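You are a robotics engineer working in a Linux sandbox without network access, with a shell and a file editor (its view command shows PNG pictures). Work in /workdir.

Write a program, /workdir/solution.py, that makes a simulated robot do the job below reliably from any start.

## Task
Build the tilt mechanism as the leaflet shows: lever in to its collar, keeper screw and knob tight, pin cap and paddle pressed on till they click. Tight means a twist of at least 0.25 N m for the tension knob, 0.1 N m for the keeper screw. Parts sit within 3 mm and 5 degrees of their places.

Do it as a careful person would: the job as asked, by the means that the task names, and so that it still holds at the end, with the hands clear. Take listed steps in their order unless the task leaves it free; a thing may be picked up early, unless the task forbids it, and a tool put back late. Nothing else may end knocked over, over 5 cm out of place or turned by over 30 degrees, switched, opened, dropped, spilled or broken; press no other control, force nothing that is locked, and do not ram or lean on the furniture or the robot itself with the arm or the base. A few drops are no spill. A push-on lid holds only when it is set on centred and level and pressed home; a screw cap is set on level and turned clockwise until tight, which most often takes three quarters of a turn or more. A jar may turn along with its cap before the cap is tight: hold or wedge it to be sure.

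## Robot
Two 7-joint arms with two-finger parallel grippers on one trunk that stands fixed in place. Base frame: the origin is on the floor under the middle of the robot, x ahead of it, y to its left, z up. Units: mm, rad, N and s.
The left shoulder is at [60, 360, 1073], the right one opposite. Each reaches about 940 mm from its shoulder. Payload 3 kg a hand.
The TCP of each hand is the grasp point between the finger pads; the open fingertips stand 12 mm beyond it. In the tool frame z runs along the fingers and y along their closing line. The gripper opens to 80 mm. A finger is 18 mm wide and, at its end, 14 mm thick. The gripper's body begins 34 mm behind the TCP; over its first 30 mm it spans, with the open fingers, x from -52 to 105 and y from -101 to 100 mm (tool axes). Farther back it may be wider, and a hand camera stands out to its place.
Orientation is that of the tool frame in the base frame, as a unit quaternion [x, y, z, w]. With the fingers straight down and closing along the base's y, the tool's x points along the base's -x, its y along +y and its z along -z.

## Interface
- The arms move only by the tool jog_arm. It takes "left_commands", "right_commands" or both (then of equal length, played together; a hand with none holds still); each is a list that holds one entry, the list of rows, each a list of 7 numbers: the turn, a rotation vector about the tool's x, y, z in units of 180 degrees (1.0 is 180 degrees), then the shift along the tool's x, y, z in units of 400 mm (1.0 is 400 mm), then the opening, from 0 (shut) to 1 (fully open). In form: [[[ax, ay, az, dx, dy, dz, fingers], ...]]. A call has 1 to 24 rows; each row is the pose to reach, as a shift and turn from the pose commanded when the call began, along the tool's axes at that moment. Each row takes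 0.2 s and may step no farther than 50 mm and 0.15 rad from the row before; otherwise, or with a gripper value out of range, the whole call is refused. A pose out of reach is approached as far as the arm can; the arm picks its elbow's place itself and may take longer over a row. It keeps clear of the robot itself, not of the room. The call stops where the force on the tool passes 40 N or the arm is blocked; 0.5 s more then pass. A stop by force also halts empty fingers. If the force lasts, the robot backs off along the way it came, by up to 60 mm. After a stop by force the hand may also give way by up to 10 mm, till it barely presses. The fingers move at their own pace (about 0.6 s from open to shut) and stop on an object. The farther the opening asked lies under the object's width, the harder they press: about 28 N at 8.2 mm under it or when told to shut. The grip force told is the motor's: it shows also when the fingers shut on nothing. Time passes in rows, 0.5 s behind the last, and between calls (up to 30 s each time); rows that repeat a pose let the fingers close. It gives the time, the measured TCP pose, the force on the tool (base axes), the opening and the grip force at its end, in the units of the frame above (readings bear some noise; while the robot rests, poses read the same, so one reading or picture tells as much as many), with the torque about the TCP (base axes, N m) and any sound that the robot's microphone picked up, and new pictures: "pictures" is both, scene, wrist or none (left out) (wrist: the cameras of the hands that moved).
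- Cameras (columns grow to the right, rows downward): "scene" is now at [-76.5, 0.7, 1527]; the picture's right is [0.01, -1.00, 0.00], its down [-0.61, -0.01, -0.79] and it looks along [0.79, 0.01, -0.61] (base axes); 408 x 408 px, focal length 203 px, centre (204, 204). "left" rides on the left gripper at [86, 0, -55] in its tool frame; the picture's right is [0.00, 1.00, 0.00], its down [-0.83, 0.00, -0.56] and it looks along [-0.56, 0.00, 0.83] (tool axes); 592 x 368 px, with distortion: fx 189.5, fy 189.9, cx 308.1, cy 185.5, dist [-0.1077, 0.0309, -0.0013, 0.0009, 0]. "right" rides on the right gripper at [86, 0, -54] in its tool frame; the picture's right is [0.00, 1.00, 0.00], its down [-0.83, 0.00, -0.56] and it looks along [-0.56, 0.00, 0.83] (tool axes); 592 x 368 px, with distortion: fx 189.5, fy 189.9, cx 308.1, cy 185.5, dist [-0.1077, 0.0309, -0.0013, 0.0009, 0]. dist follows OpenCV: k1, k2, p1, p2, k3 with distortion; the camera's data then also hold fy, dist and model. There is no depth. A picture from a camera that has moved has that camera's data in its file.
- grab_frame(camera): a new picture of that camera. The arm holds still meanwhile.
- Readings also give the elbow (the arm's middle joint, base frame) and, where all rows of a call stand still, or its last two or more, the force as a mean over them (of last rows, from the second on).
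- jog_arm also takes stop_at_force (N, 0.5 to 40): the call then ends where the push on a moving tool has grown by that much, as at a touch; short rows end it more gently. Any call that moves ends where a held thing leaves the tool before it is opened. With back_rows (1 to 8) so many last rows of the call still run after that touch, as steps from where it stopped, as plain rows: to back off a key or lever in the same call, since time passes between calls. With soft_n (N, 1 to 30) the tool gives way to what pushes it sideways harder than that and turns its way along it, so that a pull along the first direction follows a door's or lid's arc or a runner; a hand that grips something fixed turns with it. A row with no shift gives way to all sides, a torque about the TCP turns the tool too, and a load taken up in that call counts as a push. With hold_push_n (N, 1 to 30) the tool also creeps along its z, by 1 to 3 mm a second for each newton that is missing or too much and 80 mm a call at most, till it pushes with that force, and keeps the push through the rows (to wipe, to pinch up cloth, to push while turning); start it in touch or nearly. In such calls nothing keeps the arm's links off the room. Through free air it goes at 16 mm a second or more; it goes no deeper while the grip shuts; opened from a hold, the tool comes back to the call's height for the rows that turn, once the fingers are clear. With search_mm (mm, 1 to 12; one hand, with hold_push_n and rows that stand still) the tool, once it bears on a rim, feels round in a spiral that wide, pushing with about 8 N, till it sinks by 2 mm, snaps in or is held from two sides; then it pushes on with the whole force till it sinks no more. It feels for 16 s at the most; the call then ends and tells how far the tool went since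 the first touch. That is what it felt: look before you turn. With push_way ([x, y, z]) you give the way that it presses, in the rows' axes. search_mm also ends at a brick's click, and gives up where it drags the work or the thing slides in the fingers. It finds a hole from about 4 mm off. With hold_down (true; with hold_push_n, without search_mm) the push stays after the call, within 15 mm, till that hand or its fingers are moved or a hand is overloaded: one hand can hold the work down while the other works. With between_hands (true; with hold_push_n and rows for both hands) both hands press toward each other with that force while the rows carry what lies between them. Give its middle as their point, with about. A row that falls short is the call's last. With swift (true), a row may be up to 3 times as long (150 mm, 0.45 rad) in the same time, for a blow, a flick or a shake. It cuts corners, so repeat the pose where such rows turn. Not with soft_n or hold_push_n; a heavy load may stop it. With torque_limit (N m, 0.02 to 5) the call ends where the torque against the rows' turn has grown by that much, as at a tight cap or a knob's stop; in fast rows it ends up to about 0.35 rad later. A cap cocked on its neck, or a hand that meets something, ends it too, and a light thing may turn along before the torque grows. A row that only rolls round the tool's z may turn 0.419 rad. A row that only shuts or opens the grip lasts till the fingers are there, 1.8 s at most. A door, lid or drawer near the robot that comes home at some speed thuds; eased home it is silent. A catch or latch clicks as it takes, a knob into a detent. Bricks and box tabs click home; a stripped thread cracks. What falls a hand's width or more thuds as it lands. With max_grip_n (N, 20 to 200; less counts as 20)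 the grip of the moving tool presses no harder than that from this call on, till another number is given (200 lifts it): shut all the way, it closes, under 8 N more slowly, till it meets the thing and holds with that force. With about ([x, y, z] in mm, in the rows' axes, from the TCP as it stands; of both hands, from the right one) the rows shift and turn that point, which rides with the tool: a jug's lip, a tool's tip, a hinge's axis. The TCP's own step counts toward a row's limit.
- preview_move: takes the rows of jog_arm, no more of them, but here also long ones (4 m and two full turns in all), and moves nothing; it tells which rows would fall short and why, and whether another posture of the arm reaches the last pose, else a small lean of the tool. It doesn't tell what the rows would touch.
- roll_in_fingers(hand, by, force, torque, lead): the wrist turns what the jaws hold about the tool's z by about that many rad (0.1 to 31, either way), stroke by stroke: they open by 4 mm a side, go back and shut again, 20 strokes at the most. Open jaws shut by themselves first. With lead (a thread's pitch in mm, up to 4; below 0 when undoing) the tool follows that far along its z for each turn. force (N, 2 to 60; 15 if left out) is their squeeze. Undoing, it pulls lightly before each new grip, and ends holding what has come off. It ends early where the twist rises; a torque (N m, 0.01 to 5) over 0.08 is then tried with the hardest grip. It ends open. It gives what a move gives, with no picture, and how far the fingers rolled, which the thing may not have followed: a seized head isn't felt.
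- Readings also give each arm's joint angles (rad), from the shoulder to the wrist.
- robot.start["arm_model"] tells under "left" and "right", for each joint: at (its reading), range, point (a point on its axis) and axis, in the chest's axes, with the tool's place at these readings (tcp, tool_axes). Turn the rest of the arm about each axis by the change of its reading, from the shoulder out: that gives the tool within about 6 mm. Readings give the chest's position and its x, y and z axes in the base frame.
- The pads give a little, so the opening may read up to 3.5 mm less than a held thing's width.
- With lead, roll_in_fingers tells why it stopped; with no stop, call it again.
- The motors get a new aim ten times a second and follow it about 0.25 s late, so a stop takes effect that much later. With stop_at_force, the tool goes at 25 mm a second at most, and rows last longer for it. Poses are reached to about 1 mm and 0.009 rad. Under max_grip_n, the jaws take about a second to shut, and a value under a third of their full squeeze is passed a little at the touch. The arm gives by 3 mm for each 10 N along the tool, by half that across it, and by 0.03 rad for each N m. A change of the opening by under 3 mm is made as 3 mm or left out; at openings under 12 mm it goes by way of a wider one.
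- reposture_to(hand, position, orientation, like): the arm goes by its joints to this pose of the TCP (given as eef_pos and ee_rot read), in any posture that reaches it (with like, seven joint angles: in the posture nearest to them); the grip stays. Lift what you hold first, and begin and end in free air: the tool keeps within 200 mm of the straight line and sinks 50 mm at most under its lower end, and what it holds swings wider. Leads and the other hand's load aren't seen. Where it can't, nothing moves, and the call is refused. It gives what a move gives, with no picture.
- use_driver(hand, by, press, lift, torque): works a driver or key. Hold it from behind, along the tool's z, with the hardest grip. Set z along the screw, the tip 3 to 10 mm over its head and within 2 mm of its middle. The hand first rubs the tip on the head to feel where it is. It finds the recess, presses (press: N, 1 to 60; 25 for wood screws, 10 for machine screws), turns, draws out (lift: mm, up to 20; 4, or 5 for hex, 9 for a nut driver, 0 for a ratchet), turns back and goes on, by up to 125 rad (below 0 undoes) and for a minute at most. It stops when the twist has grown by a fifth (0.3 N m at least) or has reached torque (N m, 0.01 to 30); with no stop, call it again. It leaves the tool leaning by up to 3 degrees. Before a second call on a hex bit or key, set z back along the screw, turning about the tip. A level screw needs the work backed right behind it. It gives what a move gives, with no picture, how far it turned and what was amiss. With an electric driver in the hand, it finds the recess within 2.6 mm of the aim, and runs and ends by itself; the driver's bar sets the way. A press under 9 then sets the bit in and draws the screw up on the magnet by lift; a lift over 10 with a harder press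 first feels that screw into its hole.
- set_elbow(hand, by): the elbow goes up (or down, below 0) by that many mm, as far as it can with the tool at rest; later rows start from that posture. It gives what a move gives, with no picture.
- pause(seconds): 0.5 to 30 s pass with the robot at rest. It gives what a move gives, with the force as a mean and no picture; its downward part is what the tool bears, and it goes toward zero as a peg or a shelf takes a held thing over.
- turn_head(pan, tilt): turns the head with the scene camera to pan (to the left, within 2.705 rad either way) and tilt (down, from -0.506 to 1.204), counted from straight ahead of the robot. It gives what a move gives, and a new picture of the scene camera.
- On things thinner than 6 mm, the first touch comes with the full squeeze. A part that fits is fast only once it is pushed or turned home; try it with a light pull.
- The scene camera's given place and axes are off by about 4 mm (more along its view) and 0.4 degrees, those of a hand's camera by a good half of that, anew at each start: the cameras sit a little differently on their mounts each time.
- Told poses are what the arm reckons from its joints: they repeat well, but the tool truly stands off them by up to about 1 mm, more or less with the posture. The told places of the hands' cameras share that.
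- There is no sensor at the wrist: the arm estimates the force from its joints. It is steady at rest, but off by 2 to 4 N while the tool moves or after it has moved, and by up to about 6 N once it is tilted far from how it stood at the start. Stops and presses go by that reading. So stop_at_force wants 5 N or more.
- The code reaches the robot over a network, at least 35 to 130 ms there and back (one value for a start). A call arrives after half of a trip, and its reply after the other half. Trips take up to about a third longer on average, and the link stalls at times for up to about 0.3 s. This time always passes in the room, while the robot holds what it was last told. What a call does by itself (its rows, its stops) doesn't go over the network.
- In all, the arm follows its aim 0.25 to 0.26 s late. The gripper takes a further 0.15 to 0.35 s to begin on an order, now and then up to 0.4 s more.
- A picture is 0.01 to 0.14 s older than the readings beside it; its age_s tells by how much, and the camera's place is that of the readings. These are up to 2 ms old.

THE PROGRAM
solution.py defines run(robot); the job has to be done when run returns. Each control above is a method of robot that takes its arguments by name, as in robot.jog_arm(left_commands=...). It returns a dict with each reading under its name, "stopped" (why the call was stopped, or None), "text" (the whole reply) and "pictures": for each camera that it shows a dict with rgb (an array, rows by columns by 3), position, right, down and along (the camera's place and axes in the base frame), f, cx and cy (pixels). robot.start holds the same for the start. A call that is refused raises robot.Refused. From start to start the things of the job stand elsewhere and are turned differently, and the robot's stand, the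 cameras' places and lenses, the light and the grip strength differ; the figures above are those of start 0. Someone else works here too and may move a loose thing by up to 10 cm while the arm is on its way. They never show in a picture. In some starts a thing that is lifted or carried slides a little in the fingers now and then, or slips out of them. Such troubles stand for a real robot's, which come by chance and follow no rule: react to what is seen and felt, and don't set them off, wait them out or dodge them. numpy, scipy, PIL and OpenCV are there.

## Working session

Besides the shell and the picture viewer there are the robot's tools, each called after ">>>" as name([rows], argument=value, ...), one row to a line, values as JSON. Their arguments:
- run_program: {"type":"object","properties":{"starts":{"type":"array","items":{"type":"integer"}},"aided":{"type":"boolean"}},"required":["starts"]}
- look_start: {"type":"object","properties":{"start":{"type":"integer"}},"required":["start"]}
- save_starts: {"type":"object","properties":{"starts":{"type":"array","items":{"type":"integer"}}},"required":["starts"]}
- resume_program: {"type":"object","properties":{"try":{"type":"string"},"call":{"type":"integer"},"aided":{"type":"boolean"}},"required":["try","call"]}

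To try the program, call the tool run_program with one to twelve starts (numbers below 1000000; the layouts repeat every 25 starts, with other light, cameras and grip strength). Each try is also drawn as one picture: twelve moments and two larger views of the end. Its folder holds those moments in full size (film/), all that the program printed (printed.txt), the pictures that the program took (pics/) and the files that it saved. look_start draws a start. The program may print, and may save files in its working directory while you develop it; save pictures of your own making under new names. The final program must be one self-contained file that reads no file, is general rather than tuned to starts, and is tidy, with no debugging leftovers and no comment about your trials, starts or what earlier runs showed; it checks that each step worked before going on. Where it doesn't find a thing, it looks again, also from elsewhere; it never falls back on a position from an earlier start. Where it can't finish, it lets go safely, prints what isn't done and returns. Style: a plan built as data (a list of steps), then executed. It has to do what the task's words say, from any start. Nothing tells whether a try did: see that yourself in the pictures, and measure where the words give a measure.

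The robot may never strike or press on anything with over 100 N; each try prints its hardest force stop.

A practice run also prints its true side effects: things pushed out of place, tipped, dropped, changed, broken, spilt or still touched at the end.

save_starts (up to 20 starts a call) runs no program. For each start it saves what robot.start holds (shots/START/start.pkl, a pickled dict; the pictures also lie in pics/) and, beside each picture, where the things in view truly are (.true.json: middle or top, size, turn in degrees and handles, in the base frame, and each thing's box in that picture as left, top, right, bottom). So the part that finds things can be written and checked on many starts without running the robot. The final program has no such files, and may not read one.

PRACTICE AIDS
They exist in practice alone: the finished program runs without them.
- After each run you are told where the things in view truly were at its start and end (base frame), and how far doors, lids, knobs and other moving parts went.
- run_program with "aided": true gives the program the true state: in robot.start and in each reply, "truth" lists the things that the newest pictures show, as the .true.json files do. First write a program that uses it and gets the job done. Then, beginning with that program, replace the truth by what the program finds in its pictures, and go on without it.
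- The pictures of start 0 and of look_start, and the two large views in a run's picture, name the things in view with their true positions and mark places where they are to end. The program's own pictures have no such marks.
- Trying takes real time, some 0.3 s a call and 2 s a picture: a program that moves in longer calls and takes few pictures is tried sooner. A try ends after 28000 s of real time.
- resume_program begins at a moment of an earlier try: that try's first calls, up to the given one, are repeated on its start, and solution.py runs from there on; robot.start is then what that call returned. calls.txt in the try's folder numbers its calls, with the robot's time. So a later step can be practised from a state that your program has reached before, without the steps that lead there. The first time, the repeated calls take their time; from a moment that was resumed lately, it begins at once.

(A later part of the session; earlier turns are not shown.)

>>> run_program(starts=[12,13,14,15,18,4,8,3,10,11], aided=true)

```text
start 12: the program ran to its end; ended at 911 s after 478 calls; force stops 0; side effects: none; picture: runs/033_start12/film.png
truly, at the start (base frame, mm): mechanism plate middle [790.0, 90.0, 790.0], turned -90.0 degrees; rubber stop middle [642.0, 159.0, 756.0], turned -94.0 degrees; rocker housing middle [695.0, 250.0, 787.0], turned -90.0 degrees; pivot pin middle [626.0, 371.0, 763.0], turned -180.0 degrees; tension spring middle [863.0, 263.0, 769.0], turned -93.0 degrees; spring sleeve middle [569.0, 282.0, 764.0], turned 70.0 degrees; spring washer middle [755.0, 375.0, 758.0], turned -90.0 degrees; height lever middle [621.0, -140.0, 763.0], turned -180.0 degrees; lever keeper middle [686.0, -331.0, 769.0], turned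 -91.0 degrees; short gas lift middle [682.0, -190.0, 777.0], turned 0.0 degrees; pin cap middle [824.0, -334.0, 757.0], turned 60.0 degrees; tension knob middle [722.0, 468.0, 770.0], turned 31.0 degrees; keeper screw middle [581.0, -353.0, 744.0], turned -121.0 degrees; height paddle middle [763.0, -199.0, 757.0], turned 94.0 degrees; cross screwdriver middle [835.0, -200.0, 764.0], turned -90.0 degrees
truly, at the end (base frame, mm): mechanism plate middle [690.0, 105.0, 790.0], turned -100.0 degrees; rocker housing middle [704.0, 103.0, 808.0], turned -100.0 degrees; tension spring middle [863.0, 263.0, 769.0], turned -93.0 degrees; spring sleeve middle [569.0, 282.0, 764.0], turned 70.0 degrees; spring washer middle [755.0, 375.0, 758.0], turned -90.0 degrees; height lever middle [621.0, -140.0, 763.0], turned -180.0 degrees; lever keeper middle [686.0, -331.0, 769.0], turned -91.0 degrees; short gas lift middle [681.0, -190.0, 777.0], turned 0.0 degrees; pin cap middle [671.0, 30.0, 775.0], turned 131.0 degrees; tension knob middle [721.0, 484.0, 770.0], turned 30.0 degrees; height paddle middle [763.0, -199.0, 757.0], turned 87.0 degrees
5   trouble: DROP knob
6   trouble: DROP cap
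6   trouble: the cap is not in its seat
6   trouble: the cap is not to be found
6   trouble: the cap is not to be found
6   trouble: the cap is not to be found
18 Not done: press the pin cap on; set the spring over the stud; set the sleeve over the spring; lay the washer on the spring; screw the tension knob on tight; push the lever in to its collar; set the keeper over the lever; set the keeper screw in its hole; tighten the keeper screw; put the screwdriver back; press the paddle on; stand the gas lift in the socket; take the hands away

start 13: the program ran to its end; ended at 925 s after 487 calls; force stops 0; side effects: none; picture: runs/033_start13/film.png
truly, at the start (base frame, mm): mechanism plate middle [791.0, 23.0, 790.0], turned 5.0 degrees; rubber stop middle [814.0, 234.0, 756.0], turned 87.0 degrees; rocker housing middle [695.0, 200.0, 787.0], turned -90.0 degrees; pivot pin middle [625.0, 321.0, 763.0], turned -180.0 degrees; tension spring middle [868.0, 296.0, 769.0], turned -79.0 degrees; spring sleeve middle [663.0, 459.0, 765.0], turned 72.0 degrees; spring washer middle [755.0, 325.0, 758.0], turned -90.0 degrees; height lever middle [622.0, -190.0, 763.0], turned -180.0 degrees; lever keeper middle [811.0, -399.0, 769.0], turned 127.0 degrees; short gas lift middle [683.0, -240.0, 777.0], turned 0.0 degrees; pin cap middle [781.0, -349.0, 757.0], turned 105.0 degrees; tension knob middle [813.0, 407.0, 770.0], turned 107.0 degrees; keeper screw middle [691.0, -414.0, 753.0], turned -118.0 degrees; height paddle middle [764.0, -249.0, 757.0], turned 95.0 degrees; cross screwdriver middle [836.0, -249.0, 764.0], turned -90.0 degrees; mechanism parts board middle [761.0, 0.0, 757.0], turned -90.0 degrees
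truly, at the end (base frame, mm): mechanism plate middle [688.0, 54.0, 790.0], turned -100.0 degrees; rocker housing middle [703.0, 52.0, 808.0], turned -100.0 degrees; pivot pin middle [695.0, 54.0, 791.0], turned -10.0 degrees; tension spring middle [868.0, 296.0, 769.0], turned -79.0 degrees; spring sleeve middle [667.0, 530.0, 758.0], turned 60.0 degrees; spring washer middle [755.0, 325.0, 758.0], turned -90.0 degrees; height lever middle [621.0, -190.0, 763.0], turned -180.0 degrees; lever keeper middle [811.0, -399.0, 769.0], turned 127.0 degrees; short gas lift middle [684.0, -240.0, 777.0], turned -180.0 degrees; pin cap middle [687.0, 9.0, 791.0], turned 170.0 degrees; tension knob middle [813.0, 407.0, 770.0], turned 107.0 degrees; height paddle middle [764.0, -249.0, 757.0], turned 102.0 degrees
5   trouble: DROP pin
6   trouble: DROP cap
6   trouble: the cap is not in its seat
6   trouble: the cap is not to be found
6   trouble: the cap is not to be found
6   trouble: the cap is not to be found
18 Not done: press the pin cap on; set the spring over the stud; set the sleeve over the spring; lay the washer on the spring; screw the tension knob on tight; push the lever in to its collar; set the keeper over the lever; set the keeper screw in its hole; tighten the keeper screw; put the screwdriver back; press the paddle on; stand the gas lift in the socket; take the hands away

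start 14: the program ran to its end; ended at 2137 s after 950 calls; force stops 0; side effects: none; picture: runs/033_start14/film.png
truly, at the start (base frame, mm): mechanism plate middle [790.0, 40.0, 790.0], turned -90.0 degrees; rubber stop middle [760.0, 224.0, 756.0], turned -109.0 degrees; rocker housing middle [638.0, 183.0, 787.0], turned 90.0 degrees; pivot pin middle [626.0, 321.0, 763.0], turned -180.0 degrees; tension spring middle [862.0, 287.0, 769.0], turned 7.0 degrees; spring sleeve middle [634.0, 462.0, 765.0], turned 56.0 degrees; spring washer middle [755.0, 325.0, 758.0], turned -90.0 degrees; height lever middle [621.0, -190.0, 763.0], turned -180.0 degrees; lever keeper middle [727.0, -377.0, 769.0], turned -127.0 degrees; short gas lift middle [682.0, -240.0, 777.0], turned 0.0 degrees; pin cap middle [784.0, -340.0, 757.0], turned 12.0 degrees; tension knob middle [711.0, 412.0, 770.0], turned 2.0 degrees; keeper screw middle [683.0, -435.0, 753.0], turned -55.0 degrees; height paddle middle [763.0, -249.0, 757.0], turned 93.0 degrees; cross screwdriver middle [835.0, -250.0, 764.0], turned -90.0 degrees; mechanism parts board middle [760.0, 0.0, 757.0], turned -90.0 degrees
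truly, at the end (base frame, mm): mechanism plate middle [691.0, 54.0, 790.0], turned -100.0 degrees; rocker housing middle [705.0, 51.0, 808.0], turned -100.0 degrees; pivot pin middle [697.0, 54.0, 791.0], turned -10.0 degrees; tension spring middle [755.0, 42.0, 794.0], turned 55.0 degrees; spring sleeve middle [756.0, 42.0, 792.0], turned -164.0 degrees; spring washer middle [754.0, 42.0, 816.0], turned -52.0 degrees; height lever middle [634.0, -6.0, 799.0], turned 166.0 degrees; lever keeper middle [626.0, 20.0, 808.0], turned -101.0 degrees; short gas lift middle [671.0, 57.0, 921.0], turned -17.0 degrees; pin cap middle [689.0, 11.0, 791.0], turned -10.0 degrees; tension knob middle [755.0, 43.0, 840.0], turned 59.0 degrees; keeper screw middle [609.0, 23.0, 804.0], turned 147.0 degrees; height paddle middle [613.0, -131.0, 797.0], turned 133.0 degrees
6   trouble: the right hand did not get through: stopped in row 11 (right hand): the held thing left the tool; the commanded pose is now the measured one
7   trouble: DROP spring
7   trouble: the left hand did not get through: stopped in row 4 (left hand): the held thing left the tool; the commanded pose is now the measured one
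9   trouble: DROP washer
9   trouble: the washer is no longer where it was
9   trouble: the washer is no longer where it was
10   trouble: the left hand did not get through: stopped in row 16 (left hand): the held thing left the tool; the commanded pose is now the measured one
14   trouble: DROP screwdriver
14   trouble: DROP screwdriver
14   trouble: the screwdriver does not sit straight in the left hand
14   trouble: the keeper screw is not down and tight (the bit has found no recess)
18 The tilt mechanism is built.

start 15: the program ran to its end; ended at 933 s after 494 calls; force stops 0; side effects: none; picture: runs/033_start15/film.png
truly, at the start (base frame, mm): mechanism plate middle [793.0, 48.0, 790.0], turned -91.0 degrees; rubber stop middle [813.0, 368.0, 756.0], turned 93.0 degrees; rocker housing middle [838.0, 200.0, 787.0], turned -80.0 degrees; pivot pin middle [633.0, 331.0, 763.0], turned 179.0 degrees; tension spring middle [869.0, 378.0, 769.0], turned -151.0 degrees; spring sleeve middle [659.0, 457.0, 767.0], turned -101.0 degrees; spring washer middle [762.0, 333.0, 758.0], turned -91.0 degrees; height lever middle [620.0, -180.0, 763.0], turned 179.0 degrees; lever keeper middle [756.0, -138.0, 769.0], turned 88.0 degrees; short gas lift middle [680.0, -231.0, 777.0], turned -1.0 degrees; pin cap middle [689.0, -382.0, 757.0], turned -110.0 degrees; tension knob middle [741.0, 410.0, 770.0], turned 55.0 degrees; keeper screw middle [563.0, -258.0, 744.0], turned 164.0 degrees; height paddle middle [761.0, -241.0, 757.0], turned 95.0 degrees; cross screwdriver middle [833.0, -243.0, 764.0], turned -91.0 degrees; mechanism parts board middle [762.0, 8.0, 757.0], turned -91.0 degrees
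truly, at the end (base frame, mm): mechanism plate middle [693.0, 64.0, 790.0], turned -101.0 degrees; rocker housing middle [708.0, 60.0, 808.0], turned -101.0 degrees; tension spring middle [869.0, 378.0, 769.0], turned -151.0 degrees; spring sleeve middle [668.0, 507.0, 758.0], turned -17.0 degrees; spring washer middle [762.0, 333.0, 758.0], turned -91.0 degrees; height lever middle [620.0, -180.0, 763.0], turned 179.0 degrees; lever keeper middle [756.0, -138.0, 769.0], turned 88.0 degrees; short gas lift middle [679.0, -231.0, 777.0], turned -1.0 degrees; pin cap middle [690.0, 20.0, 778.0], turned 170.0 degrees; tension knob middle [796.0, 392.0, 770.0], turned 55.0 degrees; keeper screw middle [563.0, -258.0, 744.0], turned 164.0 degrees; height paddle middle [761.0, -241.0, 757.0], turned 87.0 degrees
5   trouble: DROP sleeve
6   trouble: DROP cap
6   trouble: the cap is not in its seat
6   trouble: the cap is not to be found
6   trouble: the cap is not to be found
6   trouble: the cap is not to be found
18 Not done: press the pin cap on; set the spring over the stud; set the sleeve over the spring; lay the washer on the spring; screw the tension knob on tight; push the lever in to its collar; set the keeper over the lever; set the keeper screw in its hole; tighten the keeper screw; put the screwdriver back; press the paddle on; stand the gas lift in the socket; take the hands away

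start 18: the program ran to its end; ended at 1963 s after 848 calls; force stops 0; side effects: none; picture: runs/033_start18/film.png
truly, at the start (base frame, mm): mechanism plate middle [790.0, 40.0, 790.0], turned -90.0 degrees; rubber stop middle [798.0, 346.0, 756.0], turned -2.0 degrees; rocker housing middle [714.0, 198.0, 787.0], turned 91.0 degrees; pivot pin middle [626.0, 321.0, 763.0], turned -180.0 degrees; tension spring middle [699.0, 295.0, 769.0], turned 49.0 degrees; spring sleeve middle [570.0, 280.0, 764.0], turned -9.0 degrees; spring washer middle [755.0, 325.0, 758.0], turned -90.0 degrees; height lever middle [621.0, -190.0, 763.0], turned -180.0 degrees; lever keeper middle [811.0, -400.0, 769.0], turned 136.0 degrees; short gas lift middle [682.0, -240.0, 777.0], turned 0.0 degrees; pin cap middle [740.0, -113.0, 757.0], turned -9.0 degrees; tension knob middle [697.0, 467.0, 765.0], turned -50.0 degrees; keeper screw middle [679.0, -419.0, 753.0], turned 118.0 degrees; height paddle middle [763.0, -249.0, 757.0], turned 94.0 degrees; cross screwdriver middle [835.0, -250.0, 764.0], turned -90.0 degrees; mechanism parts board middle [760.0, 0.0, 757.0], turned -90.0 degrees
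truly, at the end (base frame, mm): mechanism plate middle [690.0, 55.0, 790.0], turned -100.0 degrees; rocker housing middle [704.0, 52.0, 808.0], turned -100.0 degrees; pivot pin middle [696.0, 56.0, 791.0], turned -10.0 degrees; tension spring middle [754.0, 43.0, 794.0], turned -4.0 degrees; spring sleeve middle [755.0, 43.0, 793.0], turned -36.0 degrees; spring washer middle [753.0, 44.0, 816.0], turned 157.0 degrees; height lever middle [634.0, -5.0, 799.0], turned 166.0 degrees; lever keeper middle [625.0, 21.0, 808.0], turned -100.0 degrees; short gas lift middle [681.0, -223.0, 776.0], turned 0.0 degrees; pin cap middle [689.0, 12.0, 791.0], turned 170.0 degrees; tension knob middle [754.0, 44.0, 840.0], turned -120.0 degrees; keeper screw middle [609.0, 23.0, 804.0], turned 93.0 degrees; height paddle middle [612.0, -130.0, 797.0], turned 10.0 degrees
8   trouble: DROP sleeve
9   trouble: DROP washer
12   trouble: the right hand did not get through: stopped in row 6 (right hand): the held thing left the tool; the commanded pose is now the measured one
12   trouble: the right hand did not get hold of the keeper
13   trouble: DROP screw
14   trouble: DROP screwdriver
14   trouble: DROP laid
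16   trouble: DROP paddle
17   trouble: DROP gas lift
17   trouble: the gas lift is no longer where it was
17   trouble: the gas lift is no longer where it was
17   trouble: the gas lift is no longer where it was
17   trouble: the gas lift is no longer where it was
18 Not done: stand the gas lift in the socket; take the hands away

start 4: the program ran to its end; ended at 584 s after 306 calls; force stops 0; side effects: tilt knob on the floor; picture: runs/033_start4/film.png
truly, at the start (base frame, mm): mechanism plate middle [797.0, 143.0, 790.0], turned -89.0 degrees; rubber stop middle [677.0, 261.0, 756.0], turned -46.0 degrees; rocker housing middle [711.0, 320.0, 787.0], turned -89.0 degrees; pivot pin middle [627.0, 421.0, 763.0], turned -179.0 degrees; tension spring middle [823.0, 278.0, 769.0], turned -116.0 degrees; spring sleeve middle [801.0, 515.0, 767.0], turned -76.0 degrees; spring washer middle [756.0, 427.0, 758.0], turned -89.0 degrees; height lever middle [632.0, -90.0, 763.0], turned -179.0 degrees; lever keeper middle [713.0, -304.0, 769.0], turned -89.0 degrees; short gas lift middle [695.0, -139.0, 777.0], turned 1.0 degrees; pin cap middle [815.0, -296.0, 757.0], turned 156.0 degrees; tension knob middle [601.0, 508.0, 770.0], turned -87.0 degrees; height paddle middle [776.0, -146.0, 757.0], turned 95.0 degrees; cross screwdriver middle [848.0, -146.0, 764.0], turned -89.0 degrees
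truly, at the end (base frame, mm): mechanism plate middle [697.0, 156.0, 790.0], turned -99.0 degrees; rocker housing middle [711.0, 153.0, 808.0], turned -99.0 degrees; pivot pin middle [755.0, 248.0, 755.0], turned -105.0 degrees; tension spring middle [824.0, 278.0, 769.0], turned -115.0 degrees; spring sleeve middle [801.0, 515.0, 767.0], turned -76.0 degrees; spring washer middle [757.0, 428.0, 758.0], turned -88.0 degrees; height lever middle [632.0, -90.0, 763.0], turned -179.0 degrees; lever keeper middle [713.0, -304.0, 769.0], turned -89.0 degrees; short gas lift middle [694.0, -139.0, 777.0], turned 0.0 degrees; pin cap middle [815.0, -296.0, 757.0], turned 156.0 degrees; tension knob middle [783.0, 317.0, 21.0], turned -136.0 degrees; height paddle middle [776.0, -146.0, 757.0], turned 103.0 degrees
4   trouble: DROP housing
5   trouble: DROP knob
5   trouble: the knob is not to be found
5   trouble: DROP pin
5   trouble: there is no way to take the pin
5   trouble: there is no way to take the pin
18 Not done: push the pivot pin through; press the pin cap on; set the spring over the stud; set the sleeve over the spring; lay the washer on the spring; screw the tension knob on tight; push the lever in to its collar; set the keeper over the lever; set the keeper screw in its hole; tighten the keeper screw; put the screwdriver back; press the paddle on; stand the gas lift in the socket; take the hands away

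start 8: the program ran to its end; ended at 505 s after 271 calls; force stops 0; side effects: none; picture: runs/033_start8/film.png
truly, at the start (base frame, mm): mechanism plate middle [822.0, 128.0, 790.0], turned -91.0 degrees; rubber stop middle [822.0, 295.0, 756.0], turned -95.0 degrees; rocker housing middle [695.0, 300.0, 787.0], turned -90.0 degrees; pivot pin middle [626.0, 421.0, 763.0], turned -180.0 degrees; tension spring middle [836.0, 383.0, 769.0], turned 147.0 degrees; spring sleeve middle [633.0, 523.0, 767.0], turned 38.0 degrees; spring washer middle [755.0, 425.0, 758.0], turned -90.0 degrees; height lever middle [621.0, -90.0, 763.0], turned -180.0 degrees; lever keeper middle [688.0, -281.0, 769.0], turned 87.0 degrees; short gas lift middle [682.0, -140.0, 777.0], turned 0.0 degrees; pin cap middle [775.0, -82.0, 757.0], turned -156.0 degrees; tension knob middle [762.0, 538.0, 770.0], turned 33.0 degrees; height paddle middle [763.0, -149.0, 757.0], turned 96.0 degrees; cross screwdriver middle [835.0, -150.0, 764.0], turned -90.0 degrees; mechanism parts board middle [760.0, 100.0, 757.0], turned -90.0 degrees
truly, at the end (base frame, mm): mechanism plate middle [689.0, 154.0, 790.0], turned -100.0 degrees; rocker housing middle [704.0, 152.0, 808.0], turned -100.0 degrees; pivot pin middle [631.0, 419.0, 767.0], turned -180.0 degrees; tension spring middle [836.0, 383.0, 769.0], turned 147.0 degrees; spring sleeve middle [629.0, 529.0, 767.0], turned 7.0 degrees; spring washer middle [755.0, 425.0, 758.0], turned -90.0 degrees; height lever middle [621.0, -90.0, 763.0], turned -180.0 degrees; lever keeper middle [688.0, -281.0, 769.0], turned 87.0 degrees; short gas lift middle [682.0, -140.0, 777.0], turned 0.0 degrees; pin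 cap middle [775.0, -82.0, 757.0], turned -156.0 degrees; tension knob middle [762.0, 538.0, 770.0], turned 33.0 degrees; keeper screw middle [823.0, -317.0, 753.0], turned -15.0 degrees; height paddle middle [763.0, -149.0, 757.0], turned 87.0 degrees
3   trouble: DROP stop
5   trouble: DROP sleeve
5   trouble: DROP pin
5   trouble: there is no way to take the pin
5   trouble: there is no way to take the pin
5   trouble: there is no way to take the pin
18 Not done: push the pivot pin through; press the pin cap on; set the spring over the stud; set the sleeve over the spring; lay the washer on the spring; screw the tension knob on tight; push the lever in to its collar; set the keeper over the lever; set the keeper screw in its hole; tighten the keeper screw; put the screwdriver back; press the paddle on; stand the gas lift in the socket; take the hands away

start 3: the program ran to its end; ended at 973 s after 527 calls; force stops 0; side effects: none; picture: runs/033_start3/film.png
truly, at the start (base frame, mm): mechanism plate middle [778.0, 61.0, 790.0], turned 86.0 degrees; rubber stop middle [829.0, 363.0, 756.0], turned 136.0 degrees; rocker housing middle [701.0, 205.0, 787.0], turned -91.0 degrees; pivot pin middle [634.0, 327.0, 763.0], turned 179.0 degrees; tension spring middle [823.0, 274.0, 769.0], turned -175.0 degrees; spring sleeve middle [854.0, 440.0, 767.0], turned 24.0 degrees; spring washer middle [763.0, 328.0, 758.0], turned -91.0 degrees; height lever middle [619.0, -184.0, 763.0], turned 179.0 degrees; lever keeper middle [721.0, -398.0, 769.0], turned -110.0 degrees; short gas lift middle [679.0, -235.0, 777.0], turned -1.0 degrees; pin cap middle [750.0, -346.0, 757.0], turned -91.0 degrees; tension knob middle [617.0, 430.0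, 770.0], turned -41.0 degrees; keeper screw middle [552.0, -212.0, 744.0], turned -31.0 degrees; height paddle middle [760.0, -246.0, 757.0], turned 92.0 degrees; cross screwdriver middle [832.0, -248.0, 764.0], turned -91.0 degrees; mechanism parts board middle [762.0, 3.0, 757.0], turned -91.0 degrees
truly, at the end (base frame, mm): mechanism plate middle [693.0, 59.0, 790.0], turned -101.0 degrees; rocker housing middle [707.0, 56.0, 808.0], turned -101.0 degrees; pivot pin middle [699.0, 59.0, 791.0], turned 169.0 degrees; tension spring middle [823.0, 274.0, 769.0], turned -175.0 degrees; spring sleeve middle [854.0, 440.0, 767.0], turned 24.0 degrees; spring washer middle [763.0, 328.0, 758.0], turned -91.0 degrees; height lever middle [619.0, -184.0, 763.0], turned 179.0 degrees; lever keeper middle [721.0, -398.0, 769.0], turned -110.0 degrees; short gas lift middle [679.0, -235.0, 777.0], turned -2.0 degrees; pin cap middle [690.0, 13.0, 791.0], turned 170.0 degrees; tension knob middle [632.0, 545.0, 761.0], turned 20.0 degrees; keeper screw middle [552.0, -212.0, 744.0], turned -31.0 degrees; height paddle middle [760.0, -246.0, 757.0], turned 86.0 degrees
6   trouble: the cap is not in its seat
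6   trouble: the cap is not to be found
6   trouble: the cap is not to be found
6   trouble: the cap is not to be found
6   trouble: the cap is not to be found
18 Not done: press the pin cap on; set the spring over the stud; set the sleeve over the spring; lay the washer on the spring; screw the tension knob on tight; push the lever in to its collar; set the keeper over the lever; set the keeper screw in its hole; tighten the keeper screw; put the screwdriver back; press the paddle on; stand the gas lift in the socket; take the hands away

start 10: the program ran to its end; ended at 1105 s after 586 calls; force stops 0; side effects: none; picture: runs/033_start10/film.png
truly, at the start (base frame, mm): mechanism plate middle [838.0, 19.0, 790.0], turned -170.0 degrees; rubber stop middle [656.0, 120.0, 756.0], turned -17.0 degrees; rocker housing middle [695.0, 200.0, 787.0], turned -90.0 degrees; pivot pin middle [626.0, 321.0, 763.0], turned -180.0 degrees; tension spring middle [820.0, 357.0, 769.0], turned 137.0 degrees; spring sleeve middle [672.0, 445.0, 767.0], turned 139.0 degrees; spring washer middle [755.0, 325.0, 758.0], turned -90.0 degrees; height lever middle [621.0, -190.0, 763.0], turned -180.0 degrees; lever keeper middle [765.0, -408.0, 769.0], turned -44.0 degrees; short gas lift middle [682.0, -240.0, 777.0], turned 0.0 degrees; pin cap middle [781.0, -342.0, 757.0], turned -54.0 degrees; tension knob middle [753.0, 405.0, 770.0], turned -90.0 degrees; keeper screw middle [572.0, -258.0, 744.0], turned 90.0 degrees; height paddle middle [763.0, -249.0, 757.0], turned 97.0 degrees; cross screwdriver middle [835.0, -250.0, 764.0], turned -90.0 degrees
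truly, at the end (base frame, mm): mechanism plate middle [690.0, 54.0, 790.0], turned -100.0 degrees; rocker housing middle [705.0, 52.0, 808.0], turned -100.0 degrees; pivot pin middle [696.0, 54.0, 791.0], turned 169.0 degrees; tension spring middle [815.0, 357.0, 769.0], turned 137.0 degrees; spring sleeve middle [667.0, 444.0, 767.0], turned 140.0 degrees; spring washer middle [750.0, 325.0, 758.0], turned -90.0 degrees; height lever middle [618.0, -191.0, 763.0], turned -180.0 degrees; lever keeper middle [764.0, -408.0, 769.0], turned -44.0 degrees; short gas lift middle [681.0, -240.0, 777.0], turned -180.0 degrees; pin cap middle [682.0, -18.0, 775.0], turned 166.0 degrees; tension knob middle [748.0, 405.0, 770.0], turned -90.0 degrees; keeper screw middle [572.0, -258.0, 744.0], turned 90.0 degrees; height paddle middle [761.0, -249.0, 757.0], turned 102.0 degrees
1   trouble: DROP stop
6   trouble: the cap is not in its seat
6   trouble: the cap is not to be found
6   trouble: the cap is not to be found
6   trouble: the cap is not to be found
6   trouble: the cap is not to be found
18 Not done: press the pin cap on; set the spring over the stud; set the sleeve over the spring; lay the washer on the spring; screw the tension knob on tight; push the lever in to its collar; set the keeper over the lever; set the keeper screw in its hole; tighten the keeper screw; put the screwdriver back; press the paddle on; stand the gas lift in the socket; take the hands away

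start 11: the program ran to its end; ended at 2123 s after 915 calls; force stops 0; side effects: none; picture: runs/033_start11/film.png
truly, at the start (base frame, mm): mechanism plate middle [855.0, 19.0, 790.0], turned 176.0 degrees; rubber stop middle [703.0, 32.0, 756.0], turned 122.0 degrees; rocker housing middle [656.0, 186.0, 787.0], turned -102.0 degrees; pivot pin middle [626.0, 321.0, 763.0], turned -180.0 degrees; tension spring middle [818.0, 260.0, 769.0], turned 159.0 degrees; spring sleeve middle [714.0, 437.0, 767.0], turned 169.0 degrees; spring washer middle [755.0, 325.0, 758.0], turned -90.0 degrees; height lever middle [621.0, -190.0, 763.0], turned -180.0 degrees; lever keeper middle [770.0, -401.0, 769.0], turned 139.0 degrees; short gas lift middle [682.0, -240.0, 777.0], turned 1.0 degrees; pin cap middle [793.0, -318.0, 757.0], turned 147.0 degrees; tension knob middle [851.0, 419.0, 770.0], turned -132.0 degrees; keeper screw middle [704.0, -443.0, 753.0], turned 60.0 degrees; height paddle middle [763.0, -249.0, 757.0], turned 98.0 degrees; cross screwdriver middle [835.0, -250.0, 764.0], turned -90.0 degrees; mechanism parts board middle [760.0, 0.0, 757.0], turned -90.0 degrees
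truly, at the end (base frame, mm): mechanism plate middle [690.0, 54.0, 790.0], turned -100.0 degrees; rocker housing middle [704.0, 51.0, 808.0], turned -100.0 degrees; pivot pin middle [696.0, 54.0, 791.0], turned -10.0 degrees; tension spring middle [754.0, 43.0, 794.0], turned 135.0 degrees; spring sleeve middle [755.0, 42.0, 792.0], turned -16.0 degrees; spring washer middle [754.0, 42.0, 816.0], turned -116.0 degrees; height lever middle [633.0, -6.0, 799.0], turned 169.0 degrees; lever keeper middle [624.0, 19.0, 808.0], turned -100.0 degrees; short gas lift middle [670.0, 56.0, 921.0], turned -53.0 degrees; pin cap middle [688.0, 10.0, 791.0], turned -10.0 degrees; tension knob middle [754.0, 42.0, 840.0], turned 119.0 degrees; keeper screw middle [608.0, 22.0, 804.0], turned 179.0 degrees; height paddle middle [611.0, -131.0, 797.0], turned 151.0 degrees
1   trouble: DROP housing
6   trouble: DROP cap
8   trouble: DROP sleeve
10   trouble: DROP knob
11   trouble: DROP lever
12   trouble: DROP keeper
13   trouble: DROP screw
13   trouble: the screw does not go in
14   trouble: DROP laid
16   trouble: DROP paddle
17   trouble: DROP gas lift
18 The tilt mechanism is built.
```

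```bash
cd /workdir; ls; ls runs | tail -15; wc -l src/*.py; cat dev/short.sh
```

```text
__pycache__
dev
pics
runs
shots
solution.py
src
start0
tmp
032_start19
032_start2
032_start4
032_start5
032_start8
033_start10
033_start11
033_start12
033_start13
033_start14
033_start15
033_start18
033_start3
033_start4
033_start8
   244 src/a_geometry.py
   123 src/b_models.py
   151 src/b_parts.py
   184 src/c_camera.py
   208 src/c_camera2.py
   218 src/d_hand.py
   184 src/e_bench.py
   220 src/f_sight.py
   267 src/g_moves.py
   444 src/h_steps.py
  2243 total
short () 
{ 
    sed 's/ q \[[^]]*\]//; s/STOP:stopped in row \([0-9]*\) ([a-z]* hand): /ST\1 /; s/the force on the tool changed by as much as was asked; the commanded pose now lies on the row.s line, as far along as the tool got/touch/; s/mount>bring>//; s/ jog_//' | cut -c1-${1:-190}
}
```

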